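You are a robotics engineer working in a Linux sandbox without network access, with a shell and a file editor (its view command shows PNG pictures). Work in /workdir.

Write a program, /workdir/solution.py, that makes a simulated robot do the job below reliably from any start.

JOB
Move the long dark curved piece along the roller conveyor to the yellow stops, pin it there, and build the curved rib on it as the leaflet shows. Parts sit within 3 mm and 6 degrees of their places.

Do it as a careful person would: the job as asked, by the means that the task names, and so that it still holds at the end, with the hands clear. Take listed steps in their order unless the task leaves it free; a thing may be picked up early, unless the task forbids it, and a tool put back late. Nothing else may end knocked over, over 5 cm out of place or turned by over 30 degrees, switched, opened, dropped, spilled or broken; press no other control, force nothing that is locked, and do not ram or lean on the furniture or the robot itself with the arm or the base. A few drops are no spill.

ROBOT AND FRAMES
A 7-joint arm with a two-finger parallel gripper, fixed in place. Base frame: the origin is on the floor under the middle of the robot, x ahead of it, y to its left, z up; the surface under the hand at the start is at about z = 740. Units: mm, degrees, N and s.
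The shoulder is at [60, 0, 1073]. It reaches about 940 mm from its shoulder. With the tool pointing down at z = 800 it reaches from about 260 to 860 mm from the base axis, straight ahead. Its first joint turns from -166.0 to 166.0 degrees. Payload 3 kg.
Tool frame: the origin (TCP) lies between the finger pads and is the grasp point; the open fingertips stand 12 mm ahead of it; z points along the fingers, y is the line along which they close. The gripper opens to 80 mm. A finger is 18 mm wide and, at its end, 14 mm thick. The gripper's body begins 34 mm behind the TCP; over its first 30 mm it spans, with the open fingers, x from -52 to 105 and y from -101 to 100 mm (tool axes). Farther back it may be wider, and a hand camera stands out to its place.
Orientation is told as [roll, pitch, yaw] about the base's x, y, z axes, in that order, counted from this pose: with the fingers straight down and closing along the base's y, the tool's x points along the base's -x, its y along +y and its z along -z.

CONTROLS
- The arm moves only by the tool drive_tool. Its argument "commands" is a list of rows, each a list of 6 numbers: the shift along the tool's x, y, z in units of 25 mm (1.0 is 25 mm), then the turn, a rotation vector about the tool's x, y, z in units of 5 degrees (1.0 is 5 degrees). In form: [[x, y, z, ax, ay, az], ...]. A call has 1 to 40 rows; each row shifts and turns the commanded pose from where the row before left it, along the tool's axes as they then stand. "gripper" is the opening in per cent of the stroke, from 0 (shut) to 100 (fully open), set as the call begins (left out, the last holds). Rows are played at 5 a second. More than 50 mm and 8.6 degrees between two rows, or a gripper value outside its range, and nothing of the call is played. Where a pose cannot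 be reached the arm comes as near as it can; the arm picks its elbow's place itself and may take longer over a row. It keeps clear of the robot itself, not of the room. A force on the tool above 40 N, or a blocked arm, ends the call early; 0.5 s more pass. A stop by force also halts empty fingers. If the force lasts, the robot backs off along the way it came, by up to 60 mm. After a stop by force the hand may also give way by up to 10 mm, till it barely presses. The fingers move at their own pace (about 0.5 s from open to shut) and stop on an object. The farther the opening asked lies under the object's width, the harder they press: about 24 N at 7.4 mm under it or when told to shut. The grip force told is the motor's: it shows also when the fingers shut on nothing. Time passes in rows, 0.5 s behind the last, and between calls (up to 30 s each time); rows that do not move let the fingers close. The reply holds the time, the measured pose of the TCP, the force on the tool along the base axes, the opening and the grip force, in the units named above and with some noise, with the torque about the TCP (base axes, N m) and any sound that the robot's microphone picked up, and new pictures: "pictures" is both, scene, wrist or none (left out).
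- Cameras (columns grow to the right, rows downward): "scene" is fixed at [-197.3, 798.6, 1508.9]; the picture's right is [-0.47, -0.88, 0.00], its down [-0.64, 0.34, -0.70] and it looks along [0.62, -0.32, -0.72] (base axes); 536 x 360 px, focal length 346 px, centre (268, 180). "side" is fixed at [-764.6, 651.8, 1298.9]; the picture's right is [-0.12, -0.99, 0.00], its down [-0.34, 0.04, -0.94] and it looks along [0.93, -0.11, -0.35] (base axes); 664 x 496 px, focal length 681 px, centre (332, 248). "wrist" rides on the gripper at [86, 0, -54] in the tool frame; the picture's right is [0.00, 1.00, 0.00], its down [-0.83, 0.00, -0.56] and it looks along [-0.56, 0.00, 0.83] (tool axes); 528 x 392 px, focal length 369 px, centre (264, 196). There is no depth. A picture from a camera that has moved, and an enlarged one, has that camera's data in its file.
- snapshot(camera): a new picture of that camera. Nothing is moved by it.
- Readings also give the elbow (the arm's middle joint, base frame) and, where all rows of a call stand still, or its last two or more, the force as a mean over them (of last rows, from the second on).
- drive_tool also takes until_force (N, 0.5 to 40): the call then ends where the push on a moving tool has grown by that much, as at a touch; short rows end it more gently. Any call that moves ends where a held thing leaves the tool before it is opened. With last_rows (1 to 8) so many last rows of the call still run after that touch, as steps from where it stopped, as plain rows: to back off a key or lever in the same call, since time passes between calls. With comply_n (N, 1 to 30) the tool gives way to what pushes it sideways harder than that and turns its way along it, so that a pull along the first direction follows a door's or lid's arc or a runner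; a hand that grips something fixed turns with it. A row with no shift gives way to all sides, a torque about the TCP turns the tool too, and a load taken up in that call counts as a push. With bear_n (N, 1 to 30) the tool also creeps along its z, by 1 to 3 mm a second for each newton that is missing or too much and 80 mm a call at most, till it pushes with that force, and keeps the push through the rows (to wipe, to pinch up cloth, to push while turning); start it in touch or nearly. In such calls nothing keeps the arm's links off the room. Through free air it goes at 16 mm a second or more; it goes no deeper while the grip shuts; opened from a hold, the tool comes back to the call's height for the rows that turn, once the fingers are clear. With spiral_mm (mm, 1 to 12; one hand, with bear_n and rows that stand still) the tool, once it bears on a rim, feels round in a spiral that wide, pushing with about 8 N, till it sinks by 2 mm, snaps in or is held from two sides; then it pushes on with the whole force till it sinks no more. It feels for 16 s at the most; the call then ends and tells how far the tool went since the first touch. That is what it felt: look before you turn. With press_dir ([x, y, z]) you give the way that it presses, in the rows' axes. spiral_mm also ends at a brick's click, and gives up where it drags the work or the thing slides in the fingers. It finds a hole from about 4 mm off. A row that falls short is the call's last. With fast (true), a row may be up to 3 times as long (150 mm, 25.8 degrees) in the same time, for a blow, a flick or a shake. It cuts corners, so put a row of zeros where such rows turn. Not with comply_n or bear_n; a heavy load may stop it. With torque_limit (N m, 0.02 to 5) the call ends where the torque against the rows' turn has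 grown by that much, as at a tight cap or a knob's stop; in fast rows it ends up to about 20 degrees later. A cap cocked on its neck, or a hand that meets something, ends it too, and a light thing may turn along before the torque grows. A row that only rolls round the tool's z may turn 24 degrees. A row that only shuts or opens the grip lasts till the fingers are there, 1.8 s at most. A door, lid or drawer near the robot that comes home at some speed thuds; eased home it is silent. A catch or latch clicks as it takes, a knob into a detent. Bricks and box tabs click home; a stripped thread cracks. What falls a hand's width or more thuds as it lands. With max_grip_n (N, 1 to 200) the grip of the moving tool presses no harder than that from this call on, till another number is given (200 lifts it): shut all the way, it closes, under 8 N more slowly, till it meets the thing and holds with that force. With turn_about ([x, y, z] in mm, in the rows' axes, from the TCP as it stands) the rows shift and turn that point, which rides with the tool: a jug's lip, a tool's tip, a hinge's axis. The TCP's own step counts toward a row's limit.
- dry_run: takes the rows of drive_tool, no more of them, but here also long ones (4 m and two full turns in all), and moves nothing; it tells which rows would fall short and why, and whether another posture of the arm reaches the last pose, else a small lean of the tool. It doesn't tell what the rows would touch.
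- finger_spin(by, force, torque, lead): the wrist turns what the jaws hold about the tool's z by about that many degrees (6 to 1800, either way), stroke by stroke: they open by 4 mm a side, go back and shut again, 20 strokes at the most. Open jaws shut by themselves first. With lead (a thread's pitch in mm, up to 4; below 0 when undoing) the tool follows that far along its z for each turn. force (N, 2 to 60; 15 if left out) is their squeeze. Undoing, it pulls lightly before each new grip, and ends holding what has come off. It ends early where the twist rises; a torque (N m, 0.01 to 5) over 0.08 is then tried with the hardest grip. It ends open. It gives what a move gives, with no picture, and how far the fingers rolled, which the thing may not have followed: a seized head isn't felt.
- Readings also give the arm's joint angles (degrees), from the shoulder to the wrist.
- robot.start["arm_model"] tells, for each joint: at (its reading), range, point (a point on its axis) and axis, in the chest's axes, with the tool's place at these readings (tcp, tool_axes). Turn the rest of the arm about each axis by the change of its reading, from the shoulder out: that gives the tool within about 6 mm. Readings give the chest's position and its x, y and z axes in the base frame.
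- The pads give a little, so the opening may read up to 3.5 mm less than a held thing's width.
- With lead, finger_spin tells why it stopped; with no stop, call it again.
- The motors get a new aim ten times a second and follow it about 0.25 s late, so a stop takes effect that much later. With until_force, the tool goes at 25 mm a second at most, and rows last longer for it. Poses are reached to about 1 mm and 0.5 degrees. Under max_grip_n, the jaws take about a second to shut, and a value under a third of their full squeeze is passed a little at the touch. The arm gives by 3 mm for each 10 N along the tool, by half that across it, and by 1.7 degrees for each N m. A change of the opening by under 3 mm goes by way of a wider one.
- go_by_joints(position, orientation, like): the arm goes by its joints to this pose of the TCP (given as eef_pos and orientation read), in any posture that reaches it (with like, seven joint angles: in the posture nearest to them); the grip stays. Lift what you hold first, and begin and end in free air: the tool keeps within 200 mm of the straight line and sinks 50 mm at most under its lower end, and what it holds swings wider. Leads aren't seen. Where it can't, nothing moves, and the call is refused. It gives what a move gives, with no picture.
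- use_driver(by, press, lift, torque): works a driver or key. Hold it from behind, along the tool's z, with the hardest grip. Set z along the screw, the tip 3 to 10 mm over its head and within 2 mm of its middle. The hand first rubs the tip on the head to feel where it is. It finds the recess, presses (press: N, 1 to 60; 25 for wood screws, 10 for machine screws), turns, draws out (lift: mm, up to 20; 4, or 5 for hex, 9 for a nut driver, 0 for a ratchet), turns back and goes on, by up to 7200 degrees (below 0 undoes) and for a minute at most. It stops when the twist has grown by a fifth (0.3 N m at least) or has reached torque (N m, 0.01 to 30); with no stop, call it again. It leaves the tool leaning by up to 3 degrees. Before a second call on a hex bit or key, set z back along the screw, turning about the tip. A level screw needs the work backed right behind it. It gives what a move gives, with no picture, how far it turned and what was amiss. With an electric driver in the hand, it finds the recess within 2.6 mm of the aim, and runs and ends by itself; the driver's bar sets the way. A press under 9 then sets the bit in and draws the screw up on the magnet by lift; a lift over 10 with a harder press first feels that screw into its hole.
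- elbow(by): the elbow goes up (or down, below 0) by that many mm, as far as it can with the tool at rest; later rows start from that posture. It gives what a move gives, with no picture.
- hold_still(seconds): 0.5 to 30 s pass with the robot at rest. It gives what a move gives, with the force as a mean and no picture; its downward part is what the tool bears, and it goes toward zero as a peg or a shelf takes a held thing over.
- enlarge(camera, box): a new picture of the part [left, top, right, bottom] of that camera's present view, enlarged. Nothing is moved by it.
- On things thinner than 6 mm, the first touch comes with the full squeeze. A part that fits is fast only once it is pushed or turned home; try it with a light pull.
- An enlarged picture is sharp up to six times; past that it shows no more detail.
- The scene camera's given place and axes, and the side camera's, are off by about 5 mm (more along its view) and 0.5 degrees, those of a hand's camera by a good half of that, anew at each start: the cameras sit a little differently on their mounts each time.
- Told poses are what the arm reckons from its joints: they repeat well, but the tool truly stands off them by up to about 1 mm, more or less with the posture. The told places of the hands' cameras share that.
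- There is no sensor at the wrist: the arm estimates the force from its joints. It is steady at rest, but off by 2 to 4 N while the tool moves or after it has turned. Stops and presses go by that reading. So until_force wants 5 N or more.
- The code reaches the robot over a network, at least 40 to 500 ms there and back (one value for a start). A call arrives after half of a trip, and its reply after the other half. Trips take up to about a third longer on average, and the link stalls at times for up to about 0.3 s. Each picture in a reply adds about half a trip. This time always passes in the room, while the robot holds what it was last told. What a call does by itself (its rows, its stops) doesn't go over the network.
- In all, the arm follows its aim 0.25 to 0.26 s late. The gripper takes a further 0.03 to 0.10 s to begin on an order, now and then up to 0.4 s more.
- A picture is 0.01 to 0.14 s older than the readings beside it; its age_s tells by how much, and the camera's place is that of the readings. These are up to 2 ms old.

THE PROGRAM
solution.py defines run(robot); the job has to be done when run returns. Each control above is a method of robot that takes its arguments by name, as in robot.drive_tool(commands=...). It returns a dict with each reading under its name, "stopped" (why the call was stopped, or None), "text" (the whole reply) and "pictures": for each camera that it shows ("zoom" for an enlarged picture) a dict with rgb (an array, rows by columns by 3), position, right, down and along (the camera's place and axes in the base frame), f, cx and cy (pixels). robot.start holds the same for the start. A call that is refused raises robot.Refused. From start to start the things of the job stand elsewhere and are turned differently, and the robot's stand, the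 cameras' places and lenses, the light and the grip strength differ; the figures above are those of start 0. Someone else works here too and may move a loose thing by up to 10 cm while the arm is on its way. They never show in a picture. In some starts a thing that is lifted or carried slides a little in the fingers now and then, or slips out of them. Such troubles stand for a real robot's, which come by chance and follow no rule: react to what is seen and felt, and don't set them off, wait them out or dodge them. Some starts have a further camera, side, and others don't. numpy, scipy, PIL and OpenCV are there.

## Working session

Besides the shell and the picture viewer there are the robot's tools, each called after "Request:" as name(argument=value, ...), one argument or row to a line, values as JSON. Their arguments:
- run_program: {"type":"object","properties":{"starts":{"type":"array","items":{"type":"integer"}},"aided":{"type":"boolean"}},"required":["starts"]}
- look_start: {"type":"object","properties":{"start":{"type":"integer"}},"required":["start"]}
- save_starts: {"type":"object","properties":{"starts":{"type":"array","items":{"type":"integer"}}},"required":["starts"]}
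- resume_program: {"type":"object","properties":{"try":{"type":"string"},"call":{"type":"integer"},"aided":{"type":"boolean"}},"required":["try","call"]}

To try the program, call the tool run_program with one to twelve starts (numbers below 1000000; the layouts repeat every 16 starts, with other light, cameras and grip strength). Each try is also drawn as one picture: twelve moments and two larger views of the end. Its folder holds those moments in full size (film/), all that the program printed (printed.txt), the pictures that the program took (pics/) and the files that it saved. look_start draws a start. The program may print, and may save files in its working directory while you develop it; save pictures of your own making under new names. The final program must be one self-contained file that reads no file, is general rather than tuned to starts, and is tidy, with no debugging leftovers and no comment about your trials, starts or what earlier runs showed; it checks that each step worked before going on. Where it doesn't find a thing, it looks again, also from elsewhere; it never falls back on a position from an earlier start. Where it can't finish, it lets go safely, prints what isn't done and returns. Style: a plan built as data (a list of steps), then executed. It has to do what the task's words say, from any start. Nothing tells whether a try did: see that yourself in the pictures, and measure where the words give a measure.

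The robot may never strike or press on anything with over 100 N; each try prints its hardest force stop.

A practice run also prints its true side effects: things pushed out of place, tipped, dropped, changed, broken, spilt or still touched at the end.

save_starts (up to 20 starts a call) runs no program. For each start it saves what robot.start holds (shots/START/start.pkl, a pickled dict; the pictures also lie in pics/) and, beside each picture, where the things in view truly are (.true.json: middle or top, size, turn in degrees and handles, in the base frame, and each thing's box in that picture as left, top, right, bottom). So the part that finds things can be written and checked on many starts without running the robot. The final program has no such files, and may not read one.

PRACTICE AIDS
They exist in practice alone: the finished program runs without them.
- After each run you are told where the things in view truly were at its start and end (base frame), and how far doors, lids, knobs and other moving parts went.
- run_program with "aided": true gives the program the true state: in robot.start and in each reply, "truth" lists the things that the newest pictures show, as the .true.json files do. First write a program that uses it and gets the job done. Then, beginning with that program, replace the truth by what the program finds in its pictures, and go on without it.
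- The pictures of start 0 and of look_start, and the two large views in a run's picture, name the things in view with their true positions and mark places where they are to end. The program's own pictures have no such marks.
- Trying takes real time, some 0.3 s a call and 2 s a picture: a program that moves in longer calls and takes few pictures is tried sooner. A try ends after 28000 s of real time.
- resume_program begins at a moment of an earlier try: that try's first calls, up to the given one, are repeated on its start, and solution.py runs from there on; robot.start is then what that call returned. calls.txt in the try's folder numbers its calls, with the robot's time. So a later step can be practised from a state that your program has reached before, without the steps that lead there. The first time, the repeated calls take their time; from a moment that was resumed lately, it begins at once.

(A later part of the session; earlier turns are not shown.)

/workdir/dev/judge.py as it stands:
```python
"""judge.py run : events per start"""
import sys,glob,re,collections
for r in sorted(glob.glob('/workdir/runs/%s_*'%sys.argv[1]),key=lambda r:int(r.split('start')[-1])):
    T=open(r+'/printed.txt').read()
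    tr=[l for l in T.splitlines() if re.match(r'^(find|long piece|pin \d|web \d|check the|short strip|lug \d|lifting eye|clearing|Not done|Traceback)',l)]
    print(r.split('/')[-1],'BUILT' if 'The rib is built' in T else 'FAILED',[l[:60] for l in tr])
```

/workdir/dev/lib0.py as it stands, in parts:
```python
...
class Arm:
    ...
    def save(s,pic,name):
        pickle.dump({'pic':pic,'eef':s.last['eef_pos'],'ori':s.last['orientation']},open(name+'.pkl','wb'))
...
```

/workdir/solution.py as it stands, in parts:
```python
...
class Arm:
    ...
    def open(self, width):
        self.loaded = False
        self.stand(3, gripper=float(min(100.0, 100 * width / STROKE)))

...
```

Request:
run_program(
  starts=[78,79,80,81,82,83,84,85,86,87,89,90],
  aided=false,
)

```text
start 78: the program ran to its end; ended at 491 s after 271 calls; force stops 0; side effects: none; picture: runs/057_start78/film.png
truly, at the start (base frame, mm): long dark curved piece middle [327.0, 660.0, 792.0], turned -45.0 degrees; short curved strip middle [176.0, 560.0, 756.0], turned -41.0 degrees; web plate middle [333.0, 431.0, 771.0], turned 45.0 degrees; web plate middle [366.0, 398.0, 771.0], turned 45.0 degrees; web plate middle [398.0, 365.0, 771.0], turned 45.0 degrees; web plate middle [431.0, 333.0, 771.0], turned 45.0 degrees; fixing lug middle [491.0, 273.0, 764.0], turned 45.0 degrees; lifting eye middle [523.0, 240.0, 773.0], turned 45.0 degrees; fixing lug middle [556.0, 208.0, 764.0], turned 45.0 degrees; locating pin middle [397.0, 280.0, 764.0], turned 131.0 degrees; locating pin middle [663.0, 74.0, 764.0], turned 131.0 degrees; conveyor roller middle [484.0, 520.0, 776.0], turned to 0.0 degrees (shut 0.0, open 360.0); conveyor roller middle [456.0, 548.0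, 776.0], turned to 0.0 degrees (shut 0.0, open 360.0); conveyor roller middle [428.0, 576.0, 776.0], turned to 0.0 degrees (shut 0.0, open 360.0); conveyor roller middle [400.0, 604.0, 776.0], turned to -0.0 degrees (shut 0.0, open 360.0); conveyor roller middle [371.0, 633.0, 776.0], turned to -0.0 degrees (shut 0.0, open 360.0)
truly, at the end (base frame, mm): long dark curved piece middle [641.0, 363.0, 792.0], turned -45.0 degrees; short curved strip middle [648.0, 370.0, 840.0], turned -45.0 degrees; web plate middle [713.0, 300.0, 816.0], turned 33.0 degrees; web plate middle [674.0, 351.0, 816.0], turned 41.0 degrees; web plate middle [629.0, 397.0, 816.0], turned 49.0 degrees; web plate middle [578.0, 435.0, 816.0], turned 57.0 degrees; fixing lug middle [605.0, 417.0, 857.0], turned 143.0 degrees; lifting eye middle [653.0, 375.0, 866.0], turned 135.0 degrees; fixing lug middle [695.0, 326.0, 857.0], turned 127.0 degrees; locating pin middle [741.0, 248.0, 800.0], turned 108.0 degrees; locating pin middle [525.0, 464.0, 800.0], turned 107.0 degrees; curved rib leaflet middle [719.0, 596.0, 873.0], turned -43.0 degrees; conveyor roller middle [484.0, 520.0, 776.0], turned to 1503.1 degrees (shut 0.0, open 360.0); conveyor roller middle [456.0, 548.0, 776.0], turned to 750.0 degrees (shut 0.0, open 360.0); conveyor roller middle [428.0, 576.0, 776.0], turned to 777.4 degrees (shut 0.0, open 360.0)
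truly, parts that move: conveyor roller turns from 0 (shut) to 360 (open) degrees: 0 at the start, 0 to 1503.1 on the way, 1503.1 at the end; conveyor roller turns from 0 (shut) to 360 (open) degrees: 0 at the start, 0 to 750 on the way, 750 at the end; conveyor roller turns from 0 (shut) to 360 (open) degrees: 0 at the start, 0 to 777.4 on the way, 777.4 at the end; conveyor roller turns from 0 (shut) to 360 (open) degrees: -0 at the start, -0.2 to 784.6 on the way, 784.6 at the end; conveyor roller turns from 0 (shut) to 360 (open) degrees: -0 at the start, -0.8 to 801.9 on the way, 801.9 at the end; conveyor roller turns from 0 (shut) to 360 (open) degrees: 0 at the start, 0 to 0 on the way, 0 at the end; conveyor roller turns from 0 (shut) to 360 (open) degrees: -0 at the start, -0 to -0 on the way, -0 at the end; conveyor roller turns from 0 (shut) to 360 (open) degrees: -0 at the start, -0 to 289.3 on the way, 289.3 at the end
The rib is built.

start 79: the program ran to its end; ended at 469 s after 270 calls; force stops 0; side effects: none; picture: runs/057_start79/film.png
truly, at the start (base frame, mm): long dark curved piece middle [292.0, 695.0, 792.0], turned -45.0 degrees; short curved strip middle [115.0, 567.0, 744.0], turned -38.0 degrees; web plate middle [298.0, 466.0, 771.0], turned 45.0 degrees; web plate middle [330.0, 433.0, 771.0], turned 45.0 degrees; web plate middle [363.0, 401.0, 771.0], turned 45.0 degrees; web plate middle [395.0, 368.0, 771.0], turned 45.0 degrees; fixing lug middle [455.0, 308.0, 764.0], turned 45.0 degrees; lifting eye middle [488.0, 276.0, 773.0], turned 45.0 degrees; fixing lug middle [520.0, 243.0, 764.0], turned 45.0 degrees; locating pin middle [654.0, 44.0, 764.0], turned -142.0 degrees; locating pin middle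 [564.0, 275.0, 764.0], turned 101.0 degrees; conveyor roller middle [449.0, 555.0, 776.0], turned to 0.0 degrees (shut 0.0, open 360.0); conveyor roller middle [421.0, 583.0, 776.0], turned to 0.0 degrees (shut 0.0, open 360.0); conveyor roller middle [393.0, 612.0, 776.0], turned to 0.0 degrees (shut 0.0, open 360.0); conveyor roller middle [364.0, 640.0, 776.0], turned to -0.0 degrees (shut 0.0, open 360.0)
truly, at the end (base frame, mm): long dark curved piece middle [604.0, 399.0, 792.0], turned -45.0 degrees; short curved strip middle [611.0, 405.0, 840.0], turned -45.0 degrees; web plate middle [676.0, 336.0, 816.0], turned 33.0 degrees; web plate middle [638.0, 387.0, 816.0], turned 41.0 degrees; web plate middle [593.0, 432.0, 816.0], turned 49.0 degrees; web plate middle [542.0, 470.0, 816.0], turned 57.0 degrees; fixing lug middle [569.0, 452.0, 857.0], turned 143.0 degrees; lifting eye middle [617.0, 410.0, 866.0], turned 135.0 degrees; fixing lug middle [659.0, 362.0, 857.0], turned 127.0 degrees; locating pin middle [489.0, 500.0, 800.0], turned -109.0 degrees; locating pin middle [705.0, 283.0, 800.0], turned 97.0 degrees; conveyor roller middle [449.0, 555.0, 776.0], turned to 1531.5 degrees (shut 0.0, open 360.0); conveyor roller middle [421.0, 583.0, 776.0], turned to 731.8 degrees (shut 0.0, open 360.0); curved rib leaflet middle [663.0, 694.0, 873.0], turned -46.0 degrees; conveyor roller middle [393.0, 612.0, 776.0], turned to 721.8 degrees (shut 0.0, open 360.0)
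truly, parts that move: conveyor roller turns from 0 (shut) to 360 (open) degrees: 0 at the start, 0 to 1531.5 on the way, 1531.5 at the end; conveyor roller turns from 0 (shut) to 360 (open) degrees: 0 at the start, 0 to 731.8 on the way, 731.8 at the end; conveyor roller turns from 0 (shut) to 360 (open) degrees: 0 at the start, 0 to 721.8 on the way, 721.8 at the end; conveyor roller turns from 0 (shut) to 360 (open) degrees: -0 at the start, -0 to 753.3 on the way, 753.3 at the end; conveyor roller turns from 0 (shut) to 360 (open) degrees: 0 at the start, 0 to 0 on the way, 0 at the end; conveyor roller turns from 0 (shut) to 360 (open) degrees: -0 at the start, -0 to 289.1 on the way, 289.1 at the end; conveyor roller turns from 0 (shut) to 360 (open) degrees: -0 at the start, -0 to -0 on the way, -0 at the end; conveyor roller turns from 0 (shut) to 360 (open) degrees: -0 at the start, -0 to 450.5 on the way, 450.5 at the end
The rib is built.

start 80: the program ran to its end; ended at 490 s after 267 calls; force stops 0; side effects: none; picture: runs/057_start80/film.png
truly, at the start (base frame, mm): long dark curved piece middle [327.0, 730.0, 792.0], turned -45.0 degrees; short curved strip middle [153.0, 597.0, 744.0], turned -50.0 degrees; web plate middle [333.0, 501.0, 771.0], turned 45.0 degrees; web plate middle [366.0, 469.0, 771.0], turned 45.0 degrees; web plate middle [398.0, 436.0, 771.0], turned 45.0 degrees; web plate middle [431.0, 404.0, 771.0], turned 45.0 degrees; fixing lug middle [491.0, 344.0, 764.0], turned 45.0 degrees; lifting eye middle [523.0, 311.0, 773.0], turned 45.0 degrees; fixing lug middle [556.0, 278.0, 764.0], turned 45.0 degrees; locating pin middle [623.0, 265.0, 764.0], turned -60.0 degrees; locating pin middle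 [556.0, 178.0, 764.0], turned -176.0 degrees
truly, at the end (base frame, mm): long dark curved piece middle [640.0, 434.0, 792.0], turned -45.0 degrees; short curved strip middle [648.0, 441.0, 840.0], turned -45.0 degrees; web plate middle [712.0, 371.0, 816.0], turned 33.0 degrees; web plate middle [674.0, 422.0, 816.0], turned 41.0 degrees; web plate middle [629.0, 468.0, 816.0], turned 49.0 degrees; web plate middle [578.0, 506.0, 816.0], turned 57.0 degrees; fixing lug middle [605.0, 488.0, 857.0], turned 143.0 degrees; lifting eye middle [653.0, 445.0, 866.0], turned 136.0 degrees; fixing lug middle [695.0, 397.0, 857.0], turned 127.0 degrees; locating pin middle [741.0, 319.0, 800.0], turned -64.0 degrees; locating pin middle [525.0, 535.0, 800.0], turned -157.0 degrees; conveyor roller middle [484.0, 590.0, 776.0], turned to 1526.2 degrees (shut 0.0, open 360.0); conveyor roller middle [456.0, 619.0, 776.0], turned to 767.9 degrees (shut 0.0, open 360.0); curved rib leaflet middle [760.0, 703.0, 873.0], turned -49.0 degrees; conveyor roller middle [428.0, 647.0, 776.0], turned to 737.5 degrees (shut 0.0, open 360.0)
truly, parts that move: conveyor roller turns from 0 (shut) to 360 (open) degrees: 0 at the start, 0 to 1526.2 on the way, 1526.2 at the end; conveyor roller turns from 0 (shut) to 360 (open) degrees: 0 at the start, 0 to 767.9 on the way, 767.9 at the end; conveyor roller turns from 0 (shut) to 360 (open) degrees: 0 at the start, 0 to 737.5 on the way, 737.5 at the end; conveyor roller turns from 0 (shut) to 360 (open) degrees: 0 at the start, 0 to 1526.2 on the way, 1526.2 at the end; conveyor roller turns from 0 (shut) to 360 (open) degrees: -0 at the start, -0 to 779.6 on the way, 779.6 at the end; conveyor roller turns from 0 (shut) to 360 (open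) degrees: -0 at the start, -0 to 791 on the way, 791 at the end; conveyor roller turns from 0 (shut) to 360 (open) degrees: -0 at the start, -0 to 293.1 on the way, 293.1 at the end; conveyor roller turns from 0 (shut) to 360 (open) degrees: -0 at the start, -0 to 446.4 on the way, 446.4 at the end
The rib is built.

start 81: the program ran to its end; ended at 864 s after 535 calls; force stops 0; side effects: none; picture: runs/057_start81/film.png
truly, at the start (base frame, mm): long dark curved piece middle [398.0, 589.0, 792.0], turned -45.0 degrees; short curved strip middle [224.0, 459.0, 744.0], turned -50.0 degrees; web plate middle [404.0, 360.0, 771.0], turned 45.0 degrees; web plate middle [436.0, 327.0, 771.0], turned 45.0 degrees; web plate middle [469.0, 295.0, 771.0], turned 45.0 degrees; web plate middle [501.0, 262.0, 771.0], turned 45.0 degrees; fixing lug middle [561.0, 202.0, 764.0], turned 45.0 degrees; lifting eye middle [594.0, 170.0, 773.0], turned 45.0 degrees; fixing lug middle [626.0, 137.0, 764.0], turned 45.0 degrees; locating pin middle [617.0, 268.0, 768.0], turned -90.0 degrees; locating pin middle [675.0, 82.0, 767.0], turned 14.0 degrees; conveyor roller middle [329.0, 675.0, 776.0], turned to -0.0 degrees (shut 0.0, open 360.0); conveyor roller middle [357.0, 647.0, 776.0], turned to -0.0 degrees (shut 0.0, open 360.0); conveyor roller middle [301.0, 704.0, 776.0], turned to -0.0 degrees (shut 0.0, open 360.0); conveyor roller middle [385.0, 619.0, 776.0], turned to -0.4 degrees (shut 0.0, open 360.0); conveyor roller middle [272.0, 732.0, 776.0], turned to 0.0 degrees (shut 0.0, open 360.0)
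truly, at the end (base frame, mm): long dark curved piece middle [711.0, 293.0, 792.0], turned -45.0 degrees; short curved strip middle [718.0, 299.0, 840.0], turned -45.0 degrees; web plate middle [783.0, 230.0, 816.0], turned 33.0 degrees; web plate middle [744.0, 281.0, 816.0], turned 41.0 degrees; web plate middle [699.0, 326.0, 816.0], turned 49.0 degrees; web plate middle [648.0, 364.0, 816.0], turned -123.0 degrees; fixing lug middle [765.0, 256.0, 857.0], turned 127.0 degrees; lifting eye middle [723.0, 304.0, 866.0], turned -45.0 degrees; fixing lug middle [674.0, 346.0, 857.0], turned -38.0 degrees; locating pin middle [811.0, 178.0, 800.0], turned -95.0 degrees; locating pin middle [595.0, 394.0, 800.0], turned 32.0 degrees; conveyor roller middle [555.0, 449.0, 776.0], turned to 926.1 degrees (shut 0.0, open 360.0); conveyor roller middle [527.0, 477.0, 776.0], turned to 922.7 degrees (shut 0.0, open 360.0); conveyor roller middle [499.0, 506.0, 776.0], turned to 1057.2 degrees (shut 0.0, open 360.0); curved rib leaflet middle [796.0, 599.0, 873.0], turned -46.0 degrees
truly, parts that move: conveyor roller turns from 0 (shut) to 360 (open) degrees: -0 at the start, -0 to 176.9 on the way, 176.9 at the end; conveyor roller turns from 0 (shut) to 360 (open) degrees: -0 at the start, -0 to 345.3 on the way, 345.3 at the end; conveyor roller turns from 0 (shut) to 360 (open) degrees: -0 at the start, -0 to 16.2 on the way, 16.2 at the end; conveyor roller turns from 0 (shut) to 360 (open) degrees: -0.4 at the start, -0.4 to 581 on the way, 581 at the end; conveyor roller turns from 0 (shut) to 360 (open) degrees: 0 at the start, 0 to 0 on the way, 0 at the end; conveyor roller turns from 0 (shut) to 360 (open) degrees: 0 at the start, 0 to 926.1 on the way, 926.1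 at the end; conveyor roller turns from 0 (shut) to 360 (open) degrees: 0 at the start, 0 to 922.7 on the way, 922.7 at the end; conveyor roller turns from 0 (shut) to 360 (open) degrees: 0 at the start, 0 to 1057.2 on the way, 1057.2 at the end
web 3: the part has slipped out of the hand
web 3: the part has slipped out of the hand
lug 2: the part has slipped out of the hand
The rib is built.

start 82: the program ran to its end; ended at 498 s after 277 calls; force stops 0; side effects: none; picture: runs/057_start82/film.png
truly, at the start (base frame, mm): long dark curved piece middle [292.0, 695.0, 792.0], turned -45.0 degrees; short curved strip middle [148.0, 591.0, 756.0], turned -42.0 degrees; web plate middle [298.0, 466.0, 771.0], turned 45.0 degrees; web plate middle [330.0, 433.0, 771.0], turned 45.0 degrees; web plate middle [363.0, 401.0, 771.0], turned 45.0 degrees; web plate middle [395.0, 368.0, 771.0], turned 45.0 degrees; fixing lug middle [455.0, 308.0, 764.0], turned 45.0 degrees; lifting eye middle [488.0, 276.0, 773.0], turned 45.0 degrees; fixing lug middle [520.0, 243.0, 764.0], turned 45.0 degrees; locating pin middle [348.0, 301.0, 764.0], turned 148.0 degrees; locating pin middle [461.0, 368.0, 764.0], turned -176.0 degrees; conveyor roller middle [449.0, 555.0, 776.0], turned to 0.0 degrees (shut 0.0, open 360.0); conveyor roller middle [421.0, 583.0, 776.0], turned to 0.0 degrees (shut 0.0, open 360.0)
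truly, at the end (base frame, mm): long dark curved piece middle [605.0, 400.0, 792.0], turned -45.0 degrees; short curved strip middle [611.0, 407.0, 840.0], turned -45.0 degrees; web plate middle [676.0, 337.0, 816.0], turned 33.0 degrees; web plate middle [638.0, 388.0, 816.0], turned 41.0 degrees; web plate middle [593.0, 434.0, 816.0], turned 49.0 degrees; web plate middle [542.0, 472.0, 816.0], turned 57.0 degrees; fixing lug middle [568.0, 454.0, 857.0], turned 143.0 degrees; lifting eye middle [617.0, 412.0, 866.0], turned 135.0 degrees; fixing lug middle [658.0, 364.0, 857.0], turned 127.0 degrees; locating pin middle [705.0, 284.0, 800.0], turned 129.0 degrees; locating pin middle [489.0, 500.0, 800.0], turned -168.0 degrees; conveyor roller middle [449.0, 555.0, 776.0], turned to 1429.2 degrees (shut 0.0, open 360.0); conveyor roller middle [421.0, 583.0, 776.0], turned to 702.3 degrees (shut 0.0, open 360.0); conveyor roller middle [392.0, 612.0, 776.0], turned to 674.6 degrees (shut 0.0, open 360.0)
truly, parts that move: conveyor roller turns from 0 (shut) to 360 (open) degrees: 0 at the start, 0 to 1429.2 on the way, 1429.2 at the end; conveyor roller turns from 0 (shut) to 360 (open) degrees: 0 at the start, -0.8 to 702.3 on the way, 702.3 at the end; conveyor roller turns from 0 (shut) to 360 (open) degrees: 0 at the start, -0.4 to 674.6 on the way, 674.6 at the end; conveyor roller turns from 0 (shut) to 360 (open) degrees: 0 at the start, 0 to 0 on the way, 0 at the end; conveyor roller turns from 0 (shut) to 360 (open) degrees: -0 at the start, -0.7 to 698.6 on the way, 698.6 at the end; conveyor roller turns from 0 (shut) to 360 (open) degrees: -0 at the start, -0 to 269 on the way, 269 at the end; conveyor roller turns from 0 (shut) to 360 (open)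 degrees: -0 at the start, -0 to -0 on the way, -0 at the end; conveyor roller turns from 0 (shut) to 360 (open) degrees: -0 at the start, -0 to 426.3 on the way, 426.3 at the end
The rib is built.

start 83: the program ran to its end; ended at 628 s after 448 calls; force stops 0; side effects: none; picture: runs/057_start83/film.png
truly, at the start (base frame, mm): long dark curved piece middle [292.0, 695.0, 792.0], turned -45.0 degrees; short curved strip middle [165.0, 616.0, 756.0], turned -53.0 degrees; web plate middle [298.0, 466.0, 771.0], turned 45.0 degrees; web plate middle [330.0, 433.0, 771.0], turned 45.0 degrees; web plate middle [363.0, 401.0, 771.0], turned 45.0 degrees; web plate middle [395.0, 368.0, 771.0], turned 45.0 degrees; fixing lug middle [455.0, 308.0, 764.0], turned 45.0 degrees; lifting eye middle [488.0, 276.0, 773.0], turned 45.0 degrees; fixing lug middle [520.0, 243.0, 764.0], turned 45.0 degrees; locating pin middle [510.0, 186.0, 764.0], turned 52.0 degrees; locating pin middle [537.0, 116.0, 764.0], turned 36.0 degrees; conveyor roller middle [449.0, 555.0, 776.0], turned to 0.0 degrees (shut 0.0, open 360.0); conveyor roller middle [421.0, 583.0, 776.0], turned to 0.0 degrees (shut 0.0, open 360.0); conveyor roller middle [392.0, 612.0, 776.0], turned to 0.0 degrees (shut 0.0, open 360.0); conveyor roller middle [364.0, 640.0, 776.0], turned to -0.0 degrees (shut 0.0, open 360.0); conveyor roller middle [336.0, 668.0, 776.0], turned to -0.0 degrees (shut 0.0, open 360.0)
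truly, at the end (base frame, mm): long dark curved piece middle [604.0, 399.0, 792.0], turned -45.0 degrees; short curved strip middle [611.0, 405.0, 840.0], turned -45.0 degrees; web plate middle [676.0, 336.0, 816.0], turned 33.0 degrees; web plate middle [638.0, 387.0, 816.0], turned 41.0 degrees; web plate middle [592.0, 432.0, 816.0], turned 49.0 degrees; web plate middle [542.0, 471.0, 816.0], turned 57.0 degrees; fixing lug middle [568.0, 452.0, 857.0], turned 143.0 degrees; lifting eye middle [616.0, 411.0, 866.0], turned 135.0 degrees; fixing lug middle [658.0, 362.0, 857.0], turned 127.0 degrees; locating pin middle [489.0, 500.0, 800.0], turned 81.0 degrees; locating pin middle [705.0, 283.0, 800.0], turned 45.0 degrees; conveyor roller middle [449.0, 555.0, 776.0], turned to 1428.0 degrees (shut 0.0, open 360.0); conveyor roller middle [421.0, 583.0, 776.0], turned to 513.4 degrees (shut 0.0, open 360.0); conveyor roller middle [392.0, 612.0, 776.0], turned to 574.2 degrees (shut 0.0, open 360.0); curved rib leaflet middle [608.0, 726.0, 873.0], turned -43.0 degrees
truly, parts that move: conveyor roller turns from 0 (shut) to 360 (open) degrees: 0 at the start, 0 to 1428 on the way, 1428 at the end; conveyor roller turns from 0 (shut) to 360 (open) degrees: 0 at the start, 0 to 513.4 on the way, 513.4 at the end; conveyor roller turns from 0 (shut) to 360 (open) degrees: 0 at the start, 0 to 574.2 on the way, 574.2 at the end; conveyor roller turns from 0 (shut) to 360 (open) degrees: -0 at the start, -0 to 655.2 on the way, 655.2 at the end; conveyor roller turns from 0 (shut) to 360 (open) degrees: -0 at the start, -0 to 710.4 on the way, 710.4 at the end; conveyor roller turns from 0 (shut) to 360 (open) degrees: 0 at the start, 0 to 1428 on the way, 1428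 at the end; conveyor roller turns from 0 (shut) to 360 (open) degrees: -0 at the start, -0 to 186.8 on the way, 186.8 at the end; conveyor roller turns from 0 (shut) to 360 (open) degrees: -0 at the start, -0 to 42.5 on the way, 42.5 at the end
short strip: the part has slipped out of the hand
lifting eye: the lifting eye is not seen in the hand
clearing the hand: the part has slipped out of the hand
The rib is built.

start 84: the program ran to its end; ended at 562 s after 276 calls; force stops 0; side effects: none; picture: runs/057_start84/film.png
truly, at the start (base frame, mm): long dark curved piece middle [292.0, 695.0, 792.0], turned -45.0 degrees; short curved strip middle [119.0, 632.0, 756.0], turned -34.0 degrees; web plate middle [298.0, 466.0, 771.0], turned 45.0 degrees; web plate middle [330.0, 433.0, 771.0], turned 45.0 degrees; web plate middle [363.0, 401.0, 771.0], turned 45.0 degrees; web plate middle [395.0, 368.0, 771.0], turned 45.0 degrees; fixing lug middle [455.0, 308.0, 764.0], turned 45.0 degrees; lifting eye middle [488.0, 276.0, 773.0], turned 45.0 degrees; fixing lug middle [520.0, 243.0, 764.0], turned 45.0 degrees; locating pin middle [629.0, 182.0, 764.0], turned 129.0 degrees; locating pin middle [711.0, 182.0, 764.0], turned -32.0 degrees; conveyor roller middle [364.0, 640.0, 776.0], turned to -0.0 degrees (shut 0.0, open 360.0); conveyor roller middle [393.0, 612.0, 776.0], turned to 0.0 degrees (shut 0.0, open 360.0); conveyor roller middle [336.0, 668.0, 776.0], turned to -0.0 degrees (shut 0.0, open 360.0); conveyor roller middle [421.0, 583.0, 776.0], turned to 0.0 degrees (shut 0.0, open 360.0); conveyor roller middle [308.0, 696.0, 776.0], turned to -0.0 degrees (shut 0.0, open 360.0)
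truly, at the end (base frame, mm): long dark curved piece middle [604.0, 399.0, 792.0], turned -45.0 degrees; short curved strip middle [611.0, 405.0, 840.0], turned -45.0 degrees; web plate middle [676.0, 336.0, 816.0], turned 33.0 degrees; web plate middle [638.0, 387.0, 816.0], turned 41.0 degrees; web plate middle [592.0, 432.0, 816.0], turned 49.0 degrees; web plate middle [542.0, 470.0, 816.0], turned 57.0 degrees; fixing lug middle [568.0, 452.0, 857.0], turned 143.0 degrees; lifting eye middle [616.0, 410.0, 866.0], turned 135.0 degrees; fixing lug middle [658.0, 362.0, 857.0], turned 127.0 degrees; locating pin middle [489.0, 500.0, 800.0], turned 157.0 degrees; locating pin middle [705.0, 283.0, 800.0], turned -67.0 degrees; conveyor roller middle [449.0, 555.0, 776.0], turned to 1406.2 degrees (shut 0.0, open 360.0); conveyor roller middle [421.0, 583.0, 776.0], turned to 1265.3 degrees (shut 0.0, open 360.0); curved rib leaflet middle [631.0, 690.0, 873.0], turned -45.0 degrees; conveyor roller middle [393.0, 612.0, 776.0], turned to 1193.5 degrees (shut 0.0, open 360.0)
truly, parts that move: conveyor roller turns from 0 (shut) to 360 (open) degrees: -0 at the start, -0.5 to 1050.8 on the way, 1050.8 at the end; conveyor roller turns from 0 (shut) to 360 (open) degrees: 0 at the start, 0 to 1193.5 on the way, 1193.5 at the end; conveyor roller turns from 0 (shut) to 360 (open) degrees: -0 at the start, -1.1 to 918.9 on the way, 918.9 at the end; conveyor roller turns from 0 (shut) to 360 (open) degrees: 0 at the start, -0.1 to 1265.3 on the way, 1265.3 at the end; conveyor roller turns from 0 (shut) to 360 (open) degrees: -0 at the start, -1.3 to 771.1 on the way, 771.1 at the end; conveyor roller turns from 0 (shut) to 360 (open) degrees: 0 at the start,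 0 to 1406.2 on the way, 1406.2 at the end; conveyor roller turns from 0 (shut) to 360 (open) degrees: 0 at the start, 0 to 1406.2 on the way, 1406.2 at the end; conveyor roller turns from 0 (shut) to 360 (open) degrees: -0 at the start, -0 to 289.5 on the way, 289.5 at the end
The rib is built.

start 85: the program ran to its end; ended at 449 s after 263 calls; force stops 0; side effects: none; picture: runs/057_start85/film.png
truly, at the start (base frame, mm): long dark curved piece middle [363.0, 624.0, 792.0], turned -45.0 degrees; short curved strip middle [261.0, 525.0, 756.0], turned -47.0 degrees; web plate middle [368.0, 395.0, 771.0], turned 45.0 degrees; web plate middle [401.0, 363.0, 771.0], turned 45.0 degrees; web plate middle [434.0, 330.0, 771.0], turned 45.0 degrees; web plate middle [466.0, 298.0, 771.0], turned 45.0 degrees; fixing lug middle [526.0, 237.0, 764.0], turned 45.0 degrees; lifting eye middle [559.0, 205.0, 773.0], turned 45.0 degrees; fixing lug middle [591.0, 172.0, 764.0], turned 45.0 degrees; locating pin middle [422.0, 231.0, 764.0], turned -94.0 degrees; locating pin middle [565.0, 325.0, 768.0], turned 176.0 degrees
truly, at the end (base frame, mm): long dark curved piece middle [676.0, 328.0, 792.0], turned -45.0 degrees; short curved strip middle [683.0, 335.0, 840.0], turned -45.0 degrees; web plate middle [748.0, 265.0, 816.0], turned 33.0 degrees; web plate middle [709.0, 316.0, 816.0], turned 41.0 degrees; web plate middle [664.0, 361.0, 816.0], turned 49.0 degrees; web plate middle [613.0, 400.0, 816.0], turned -123.0 degrees; fixing lug middle [730.0, 291.0, 857.0], turned 127.0 degrees; lifting eye middle [688.0, 340.0, 866.0], turned 135.0 degrees; fixing lug middle [640.0, 382.0, 857.0], turned -36.0 degrees; locating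 pin middle [776.0, 213.0, 800.0], turned -113.0 degrees; locating pin middle [560.0, 429.0, 800.0], turned -164.0 degrees; conveyor roller middle [520.0, 484.0, 776.0], turned to 1478.0 degrees (shut 0.0, open 360.0); conveyor roller middle [492.0, 513.0, 776.0], turned to 729.7 degrees (shut 0.0, open 360.0); conveyor roller middle [463.0, 541.0, 776.0], turned to 747.6 degrees (shut 0.0, open 360.0); curved rib leaflet middle [682.0, 644.0, 873.0], turned -48.0 degrees
truly, parts that move: conveyor roller turns from 0 (shut) to 360 (open) degrees: 0 at the start, 0 to 1478 on the way, 1478 at the end; conveyor roller turns from 0 (shut) to 360 (open) degrees: 0 at the start, 0 to 729.7 on the way, 729.7 at the end; conveyor roller turns from 0 (shut) to 360 (open) degrees: 0 at the start, 0 to 747.6 on the way, 747.6 at the end; conveyor roller turns from 0 (shut) to 360 (open) degrees: 0 at the start, 0 to 0 on the way, 0 at the end; conveyor roller turns from 0 (shut) to 360 (open) degrees: -0 at the start, -0.2 to 786.4 on the way, 786.4 at the end; conveyor roller turns from 0 (shut) to 360 (open) degrees: -0 at the start, -0 to -0 on the way, -0 at the end; conveyor roller turns from 0 (shut) to 360 (open) degrees: -0 at the start, -0 to -0 on the way, -0 at the end; conveyor roller turns from 0 (shut) to 360 (open) degrees: 0 at the start, 0 to 0 on the way, 0 at the end
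The rib is built.

start 86: the program ran to its end; ended at 506 s after 270 calls; force stops 0; side effects: none; picture: runs/057_start86/film.png
truly, at the start (base frame, mm): long dark curved piece middle [327.0, 660.0, 792.0], turned -45.0 degrees; short curved strip middle [178.0, 515.0, 750.0], turned -46.0 degrees; web plate middle [333.0, 431.0, 771.0], turned 45.0 degrees; web plate middle [366.0, 398.0, 771.0], turned 45.0 degrees; web plate middle [398.0, 366.0, 771.0], turned 45.0 degrees; web plate middle [431.0, 333.0, 771.0], turned 45.0 degrees; fixing lug middle [491.0, 273.0, 764.0], turned 45.0 degrees; lifting eye middle [523.0, 240.0, 773.0], turned 45.0 degrees; fixing lug middle [556.0, 208.0, 764.0], turned 45.0 degrees; locating pin middle [513.0, 360.0, 764.0], turned 45.0 degrees; locating pin middle [455.0, 220.0, 764.0], turned -13.0 degrees; conveyor roller middle [484.0, 520.0, 776.0], turned to 0.0 degrees (shut 0.0, open 360.0); conveyor roller middle [456.0, 548.0, 776.0], turned to 0.0 degrees (shut 0.0, open 360.0); conveyor roller middle [428.0, 576.0, 776.0], turned to 0.0 degrees (shut 0.0, open 360.0); conveyor roller middle [400.0, 605.0, 776.0], turned to -0.0 degrees (shut 0.0, open 360.0); conveyor roller middle [371.0, 633.0, 776.0], turned to -0.0 degrees (shut 0.0, open 360.0)
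truly, at the end (base frame, mm): long dark curved piece middle [640.0, 364.0, 792.0], turned -45.0 degrees; short curved strip middle [647.0, 370.0, 840.0], turned -45.0 degrees; web plate middle [712.0, 300.0, 816.0], turned 33.0 degrees; web plate middle [673.0, 352.0, 816.0], turned 41.0 degrees; web plate middle [628.0, 397.0, 816.0], turned 49.0 degrees; web plate middle [577.0, 436.0, 816.0], turned 57.0 degrees; fixing lug middle [604.0, 417.0, 857.0], turned 143.0 degrees; lifting eye middle [652.0, 376.0, 866.0], turned 135.0 degrees; fixing lug middle [694.0, 327.0, 857.0], turned 127.0 degrees; locating pin middle [740.0, 248.0, 800.0], turned 27.0 degrees; locating pin middle [524.0, 465.0, 800.0], turned -1.0 degrees; conveyor roller middle [484.0, 520.0, 776.0], turned to 1449.0 degrees (shut 0.0, open 360.0); conveyor roller middle [456.0, 548.0, 776.0], turned to 742.3 degrees (shut 0.0, open 360.0); curved rib leaflet middle [725.0, 664.0, 873.0], turned -50.0 degrees; conveyor roller middle [428.0, 576.0, 776.0], turned to 742.2 degrees (shut 0.0, open 360.0)
truly, parts that move: conveyor roller turns from 0 (shut) to 360 (open) degrees: 0 at the start, 0 to 1449 on the way, 1449 at the end; conveyor roller turns from 0 (shut) to 360 (open) degrees: 0 at the start, -0.2 to 742.3 on the way, 742.3 at the end; conveyor roller turns from 0 (shut) to 360 (open) degrees: 0 at the start, 0 to 742.2 on the way, 742.2 at the end; conveyor roller turns from 0 (shut) to 360 (open) degrees: -0 at the start, -0.1 to 764.2 on the way, 764.2 at the end; conveyor roller turns from 0 (shut) to 360 (open) degrees: -0 at the start, -0.4 to 769.8 on the way, 769.8 at the end; conveyor roller turns from 0 (shut) to 360 (open) degrees: 0 at the start, 0 to 0 on the way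, 0 at the end; conveyor roller turns from 0 (shut) to 360 (open) degrees: -0 at the start, -0 to -0 on the way, -0 at the end; conveyor roller turns from 0 (shut) to 360 (open) degrees: -0 at the start, -0 to -0 on the way, -0 at the end
The rib is built.

start 87: the program ran to its end; ended at 513 s after 274 calls; force stops 0; side effects: none; picture: runs/057_start87/film.png
truly, at the start (base frame, mm): long dark curved piece middle [257.0, 730.0, 792.0], turned -45.0 degrees; short curved strip middle [94.0, 604.0, 753.0], turned -37.0 degrees; web plate middle [262.0, 501.0, 771.0], turned 45.0 degrees; web plate middle [295.0, 469.0, 771.0], turned 45.0 degrees; web plate middle [327.0, 436.0, 771.0], turned 45.0 degrees; web plate middle [360.0, 404.0, 771.0], turned 45.0 degrees; fixing lug middle [420.0, 344.0, 764.0], turned 45.0 degrees; lifting eye middle [453.0, 311.0, 773.0], turned 45.0 degrees; fixing lug middle [485.0, 279.0, 764.0], turned 45.0 degrees; locating pin middle [668.0, 164.0, 764.0], turned 81.0 degrees; locating pin middle [409.0, 275.0, 764.0], turned 149.0 degrees
truly, at the end (base frame, mm): long dark curved piece middle [569.0, 435.0, 792.0], turned -45.0 degrees; short curved strip middle [576.0, 442.0, 840.0], turned -45.0 degrees; web plate middle [641.0, 372.0, 816.0], turned 33.0 degrees; web plate middle [603.0, 423.0, 816.0], turned 41.0 degrees; web plate middle [558.0, 468.0, 816.0], turned 49.0 degrees; web plate middle [507.0, 507.0, 816.0], turned 57.0 degrees; fixing lug middle [533.0, 489.0, 857.0], turned 143.0 degrees; lifting eye middle [581.0, 447.0, 866.0], turned 135.0 degrees; fixing lug middle [623.0, 398.0, 857.0], turned 127.0 degrees; locating pin middle [454.0, 536.0, 800.0], turned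 128.0 degrees; locating pin middle [670.0, 319.0, 800.0], turned 130.0 degrees; conveyor roller middle [414.0, 590.0, 776.0], turned to 1567.0 degrees (shut 0.0, open 360.0); conveyor roller middle [385.0, 619.0, 776.0], turned to 586.7 degrees (shut 0.0, open 360.0); conveyor roller middle [357.0, 647.0, 776.0], turned to 548.9 degrees (shut 0.0, open 360.0)
truly, parts that move: conveyor roller turns from 0 (shut) to 360 (open) degrees: 0 at the start, 0 to 1567 on the way, 1567 at the end; conveyor roller turns from 0 (shut) to 360 (open) degrees: 0 at the start, -0.1 to 586.7 on the way, 586.7 at the end; conveyor roller turns from 0 (shut) to 360 (open) degrees: 0 at the start, 0 to 548.9 on the way, 548.9 at the end; conveyor roller turns from 0 (shut) to 360 (open) degrees: 0 at the start, 0 to 0 on the way, 0 at the end; conveyor roller turns from 0 (shut) to 360 (open) degrees: -0 at the start, -0.3 to 604.9 on the way, 604.9 at the end; conveyor roller turns from 0 (shut) to 360 (open) degrees: -0 at the start, -0.9 to 739.1 on the way, 739.1 at the end; conveyor roller turns from 0 (shut) to 360 (open) degrees: -0 at the start, -0 to 283.2 on the way, 283.2 at the end; conveyor roller turns from 0 (shut) to 360 (open) degrees: -0 at the start, -0 to -0 on the way, -0 at the end
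The rib is built.

start 89: the program ran to its end; ended at 535 s after 289 calls; force stops 0; side effects: none; picture: runs/057_start89/film.png
truly, at the start (base frame, mm): long dark curved piece middle [433.0, 695.0, 792.0], turned -45.0 degrees; short curved strip middle [311.0, 634.0, 756.0], turned -39.0 degrees; web plate middle [439.0, 466.0, 771.0], turned 45.0 degrees; web plate middle [472.0, 433.0, 771.0], turned 45.0 degrees; web plate middle [504.0, 401.0, 771.0], turned 45.0 degrees; web plate middle [537.0, 368.0, 771.0], turned 45.0 degrees; fixing lug middle [597.0, 308.0, 764.0], turned 45.0 degrees; lifting eye middle [629.0, 276.0, 773.0], turned 45.0 degrees; fixing lug middle [662.0, 243.0, 764.0], turned 45.0 degrees; locating pin middle [585.0, 447.0, 768.0], turned -127.0 degrees; locating pin middle [701.0, 92.0, 764.0], turned -97.0 degrees; conveyor roller middle [506.0, 640.0, 776.0], turned to -0.0 degrees (shut 0.0, open 360.0); conveyor roller middle [477.0, 668.0, 776.0], turned to -0.0 degrees (shut 0.0, open 360.0); conveyor roller middle [534.0, 612.0, 776.0], turned to 0.0 degrees (shut 0.0, open 360.0); conveyor roller middle [449.0, 697.0, 776.0], turned to -0.0 degrees (shut 0.0, open 360.0); conveyor roller middle [562.0, 583.0, 776.0], turned to 0.0 degrees (shut 0.0, open 360.0)
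truly, at the end (base frame, mm): long dark curved piece middle [746.0, 399.0, 792.0], turned -45.0 degrees; short curved strip middle [752.0, 406.0, 840.0], turned -45.0 degrees; web plate middle [682.0, 471.0, 816.0], turned -122.0 degrees; web plate middle [733.0, 433.0, 816.0], turned 50.0 degrees; web plate middle [779.0, 388.0, 816.0], turned 41.0 degrees; web plate middle [818.0, 337.0, 816.0], turned 33.0 degrees; fixing lug middle [800.0, 363.0, 857.0], turned -53.0 degrees; lifting eye middle [758.0, 411.0, 866.0], turned 135.0 degrees; fixing lug middle [709.0, 452.0, 857.0], turned 143.0 degrees; locating pin middle [630.0, 500.0, 800.0], turned -106.0 degrees; locating pin middle [847.0, 284.0, 800.0], turned -91.0 degrees; conveyor roller middle [590.0, 555.0, 776.0], turned to 1512.1 degrees (shut 0.0, open 360.0); conveyor roller middle [562.0, 583.0, 776.0], turned to 741.4 degrees (shut 0.0, open 360.0); conveyor roller middle [534.0, 612.0, 776.0], turned to 706.3 degrees (shut 0.0, open 360.0); curved rib leaflet middle [853.0, 709.0, 873.0], turned -46.0 degrees
truly, parts that move: conveyor roller turns from 0 (shut) to 360 (open) degrees: -0 at the start, -0.5 to 736.9 on the way, 736.9 at the end; conveyor roller turns from 0 (shut) to 360 (open) degrees: -0 at the start, -0.5 to 733.1 on the way, 733.1 at the end; conveyor roller turns from 0 (shut) to 360 (open) degrees: 0 at the start, -0.4 to 706.3 on the way, 706.3 at the end; conveyor roller turns from 0 (shut) to 360 (open) degrees: -0 at the start, -0.3 to 728.8 on the way, 728.8 at the end; conveyor roller turns from 0 (shut) to 360 (open) degrees: 0 at the start, -0.5 to 741.4 on the way, 741.4 at the end; conveyor roller turns from 0 (shut) to 360 (open) degrees: 0 at the start, 0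 to 1512.1 on the way, 1512.1 at the end; conveyor roller turns from 0 (shut) to 360 (open) degrees: 0 at the start, 0 to 0 on the way, 0 at the end; conveyor roller turns from 0 (shut) to 360 (open) degrees: -0 at the start, -0 to 278.9 on the way, 278.9 at the end
The rib is built.

start 90: the program ran to its end; ended at 540 s after 278 calls; force stops 0; side effects: none; picture: runs/057_start90/film.png
truly, at the start (base frame, mm): long dark curved piece middle [363.0, 766.0, 792.0], turned -45.0 degrees; short curved strip middle [206.0, 706.0, 756.0], turned -54.0 degrees; web plate middle [369.0, 537.0, 771.0], turned 45.0 degrees; web plate middle [401.0, 504.0, 771.0], turned 45.0 degrees; web plate middle [434.0, 472.0, 771.0], turned 45.0 degrees; web plate middle [466.0, 439.0, 771.0], turned 45.0 degrees; fixing lug middle [526.0, 379.0, 764.0], turned 45.0 degrees; lifting eye middle [559.0, 346.0, 773.0], turned 45.0 degrees; fixing lug middle [591.0, 314.0, 764.0], turned 45.0 degrees; locating pin middle [515.0, 297.0, 764.0], turned -111.0 degrees; locating pin middle [696.0, 155.0, 764.0], turned -85.0 degrees; conveyor roller middle [350.0, 795.0, 776.0], turned to -0.4 degrees (shut 0.0, open 360.0); conveyor roller middle [378.0, 767.0, 776.0], turned to -0.0 degrees (shut 0.0, open 360.0); conveyor roller middle [322.0, 824.0, 776.0], turned to -0.0 degrees (shut 0.0, open 360.0); conveyor roller middle [407.0, 739.0, 776.0], turned to -0.0 degrees (shut 0.0, open 360.0); conveyor roller middle [294.0, 852.0, 776.0], turned to -0.0 degrees (shut 0.0, open 360.0)
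truly, at the end (base frame, mm): long dark curved piece middle [675.0, 471.0, 792.0], turned -45.0 degrees; short curved strip middle [682.0, 477.0, 840.0], turned -45.0 degrees; web plate middle [747.0, 408.0, 816.0], turned 33.0 degrees; web plate middle [709.0, 459.0, 816.0], turned 41.0 degrees; web plate middle [663.0, 504.0, 816.0], turned 49.0 degrees; web plate middle [612.0, 542.0, 816.0], turned 57.0 degrees; fixing lug middle [639.0, 524.0, 857.0], turned 143.0 degrees; lifting eye middle [688.0, 482.0, 866.0], turned 135.0 degrees; fixing lug middle [730.0, 434.0, 857.0], turned 127.0 degrees; locating pin middle [776.0, 355.0, 800.0], turned -117.0 degrees; locating pin middle [560.0, 571.0, 800.0], turned -58.0 degrees; conveyor roller middle [520.0, 626.0, 776.0], turned to 1513.7 degrees (shut 0.0, open 360.0); conveyor roller middle [492.0, 654.0, 776.0], turned to 823.9 degrees (shut 0.0, open 360.0); curved rib leaflet middle [780.0, 754.0, 873.0], turned -45.0 degrees; conveyor roller middle [463.0, 682.0, 776.0], turned to 779.3 degrees (shut 0.0, open 360.0)
truly, parts that move: conveyor roller turns from 0 (shut) to 360 (open) degrees: -0.4 at the start, -0.4 to 613.7 on the way, 613.7 at the end; conveyor roller turns from 0 (shut) to 360 (open) degrees: -0 at the start, -0 to 749 on the way, 749 at the end; conveyor roller turns from 0 (shut) to 360 (open) degrees: -0 at the start, -0 to 459.8 on the way, 459.8 at the end; conveyor roller turns from 0 (shut) to 360 (open) degrees: -0 at the start, -0 to 810.3 on the way, 810.3 at the end; conveyor roller turns from 0 (shut) to 360 (open) degrees: -0 at the start, -0 to 305.4 on the way, 305.4 at the end; conveyor roller turns from 0 (shut) to 360 (open) degrees: 0 at the start, 0 to 1513.7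 on the way, 1513.7 at the end; conveyor roller turns from 0 (shut) to 360 (open) degrees: 0 at the start, 0 to 823.9 on the way, 823.9 at the end; conveyor roller turns from 0 (shut) to 360 (open) degrees: 0 at the start, 0 to 779.3 on the way, 779.3 at the end
The rib is built.
```

```bash
cd /workdir; cmp solution.py runs/057_start90/solution.py && echo "solution.py is the tested file"; grep -c "development only" solution.py; python3 dev/judge.py 057; python3 - <<'EOF'
from PIL import Image
ims=[Image.open(f'/workdir/runs/057_start{n}/film.png').convert('RGB') for n in (81,83)]
im=Image.new('RGB',(ims[0].width,sum(i.height for i in ims)))
y=0
for i in ims: im.paste(i,(0,y)); y+=i.height
im.save('/workdir/t.png')
EOF
```

```text
solution.py is the tested file
0
057_start78 BUILT []
057_start79 BUILT []
057_start80 BUILT []
057_start81 BUILT ['web 3: the part has slipped out of the hand', 'web 3: the part has slipped out of the hand', 'lug 2: the part has slipped out of the hand']
057_start82 BUILT []
057_start83 BUILT ['short strip: the part has slipped out of the hand', 'lifting eye: the lifting eye is not seen in the hand', 'clearing the hand: the part has slipped out of the hand']
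057_start84 BUILT []
057_start85 BUILT []
057_start86 BUILT []
057_start87 BUILT []
057_start89 BUILT []
057_start90 BUILT []
```

View /workdir/t.png

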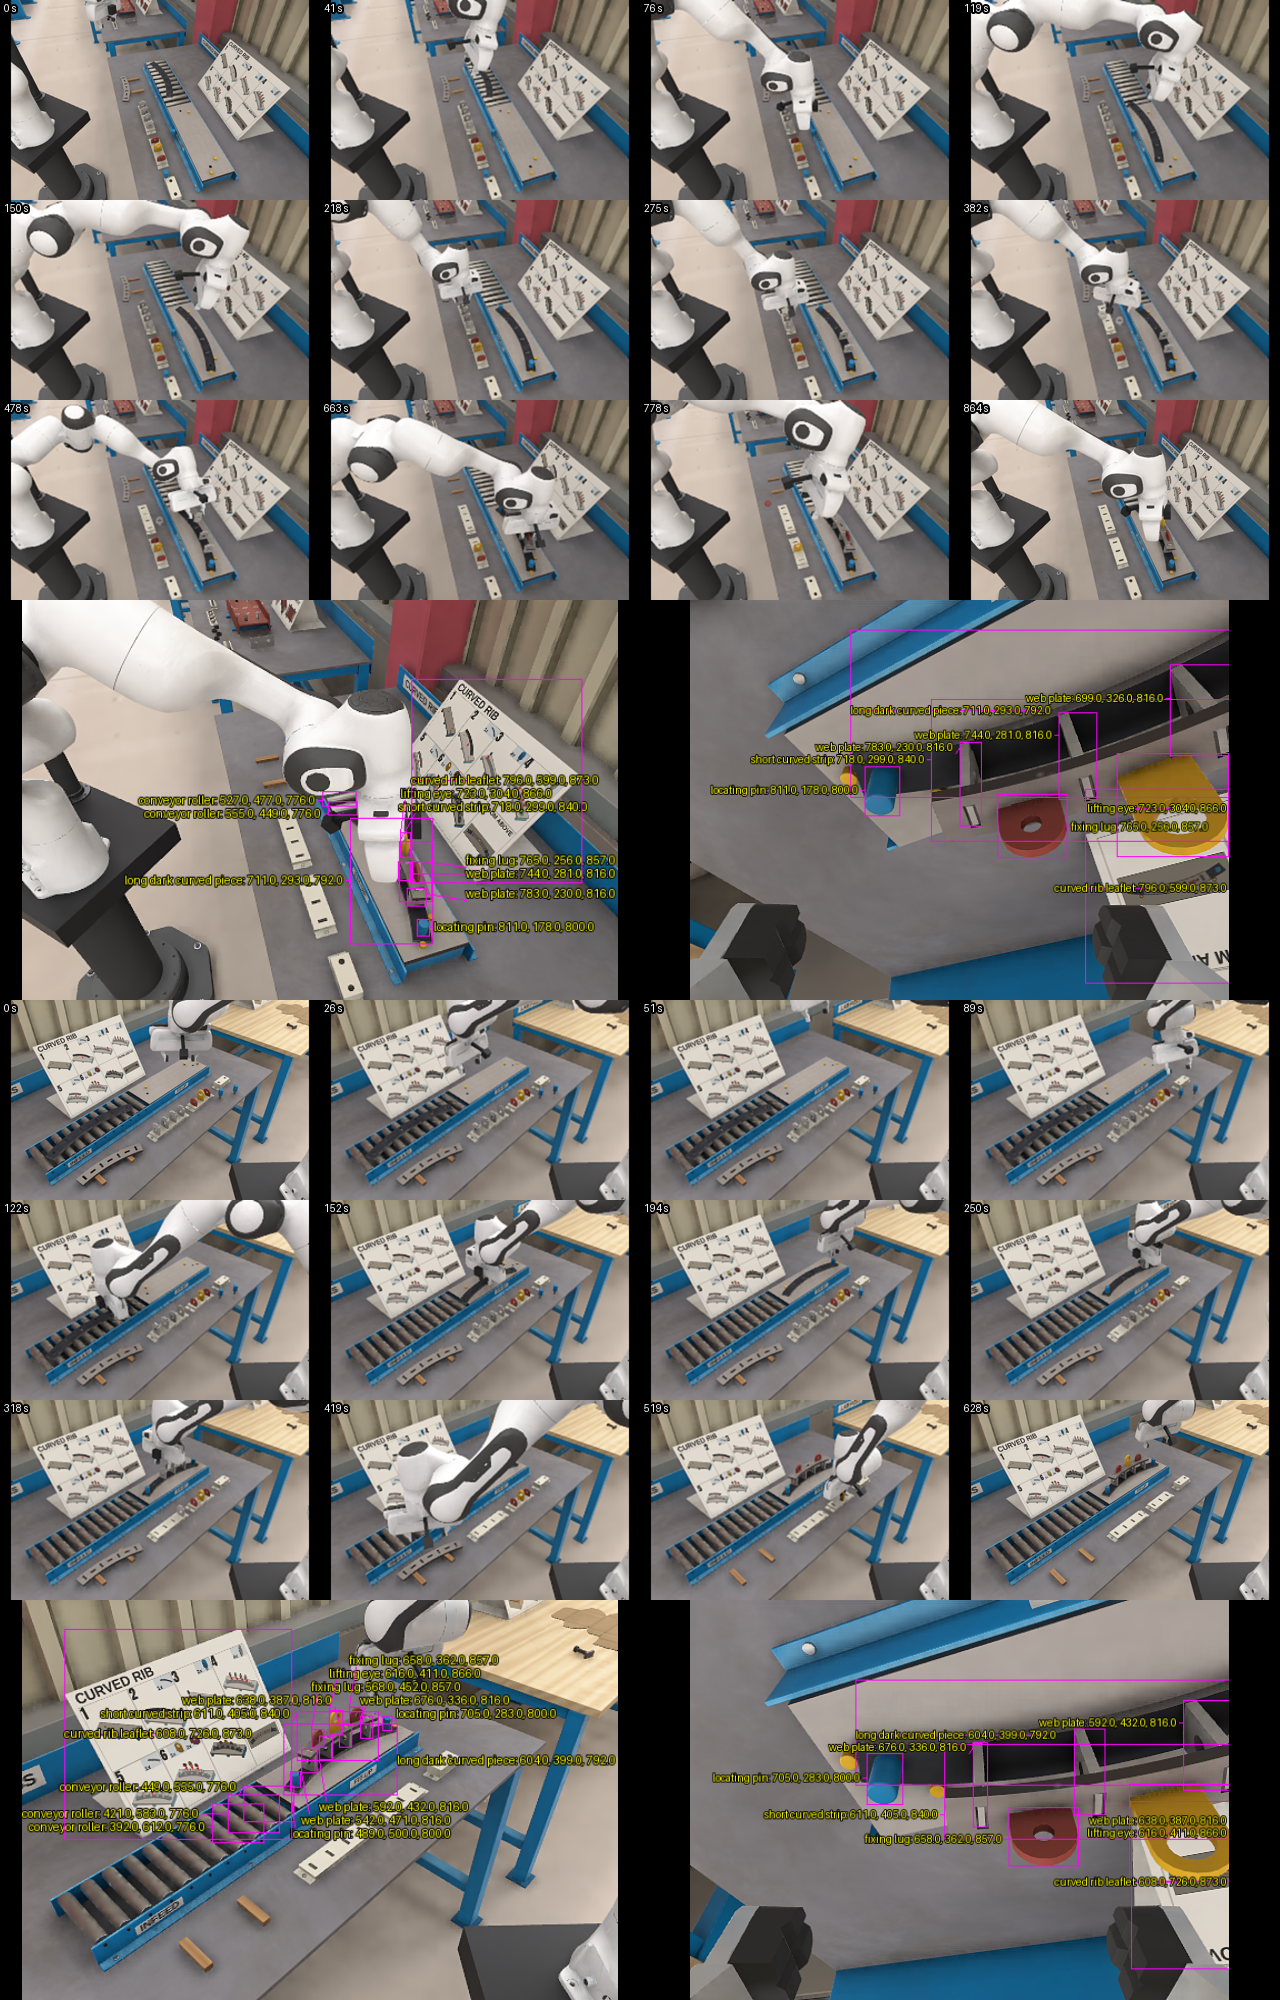

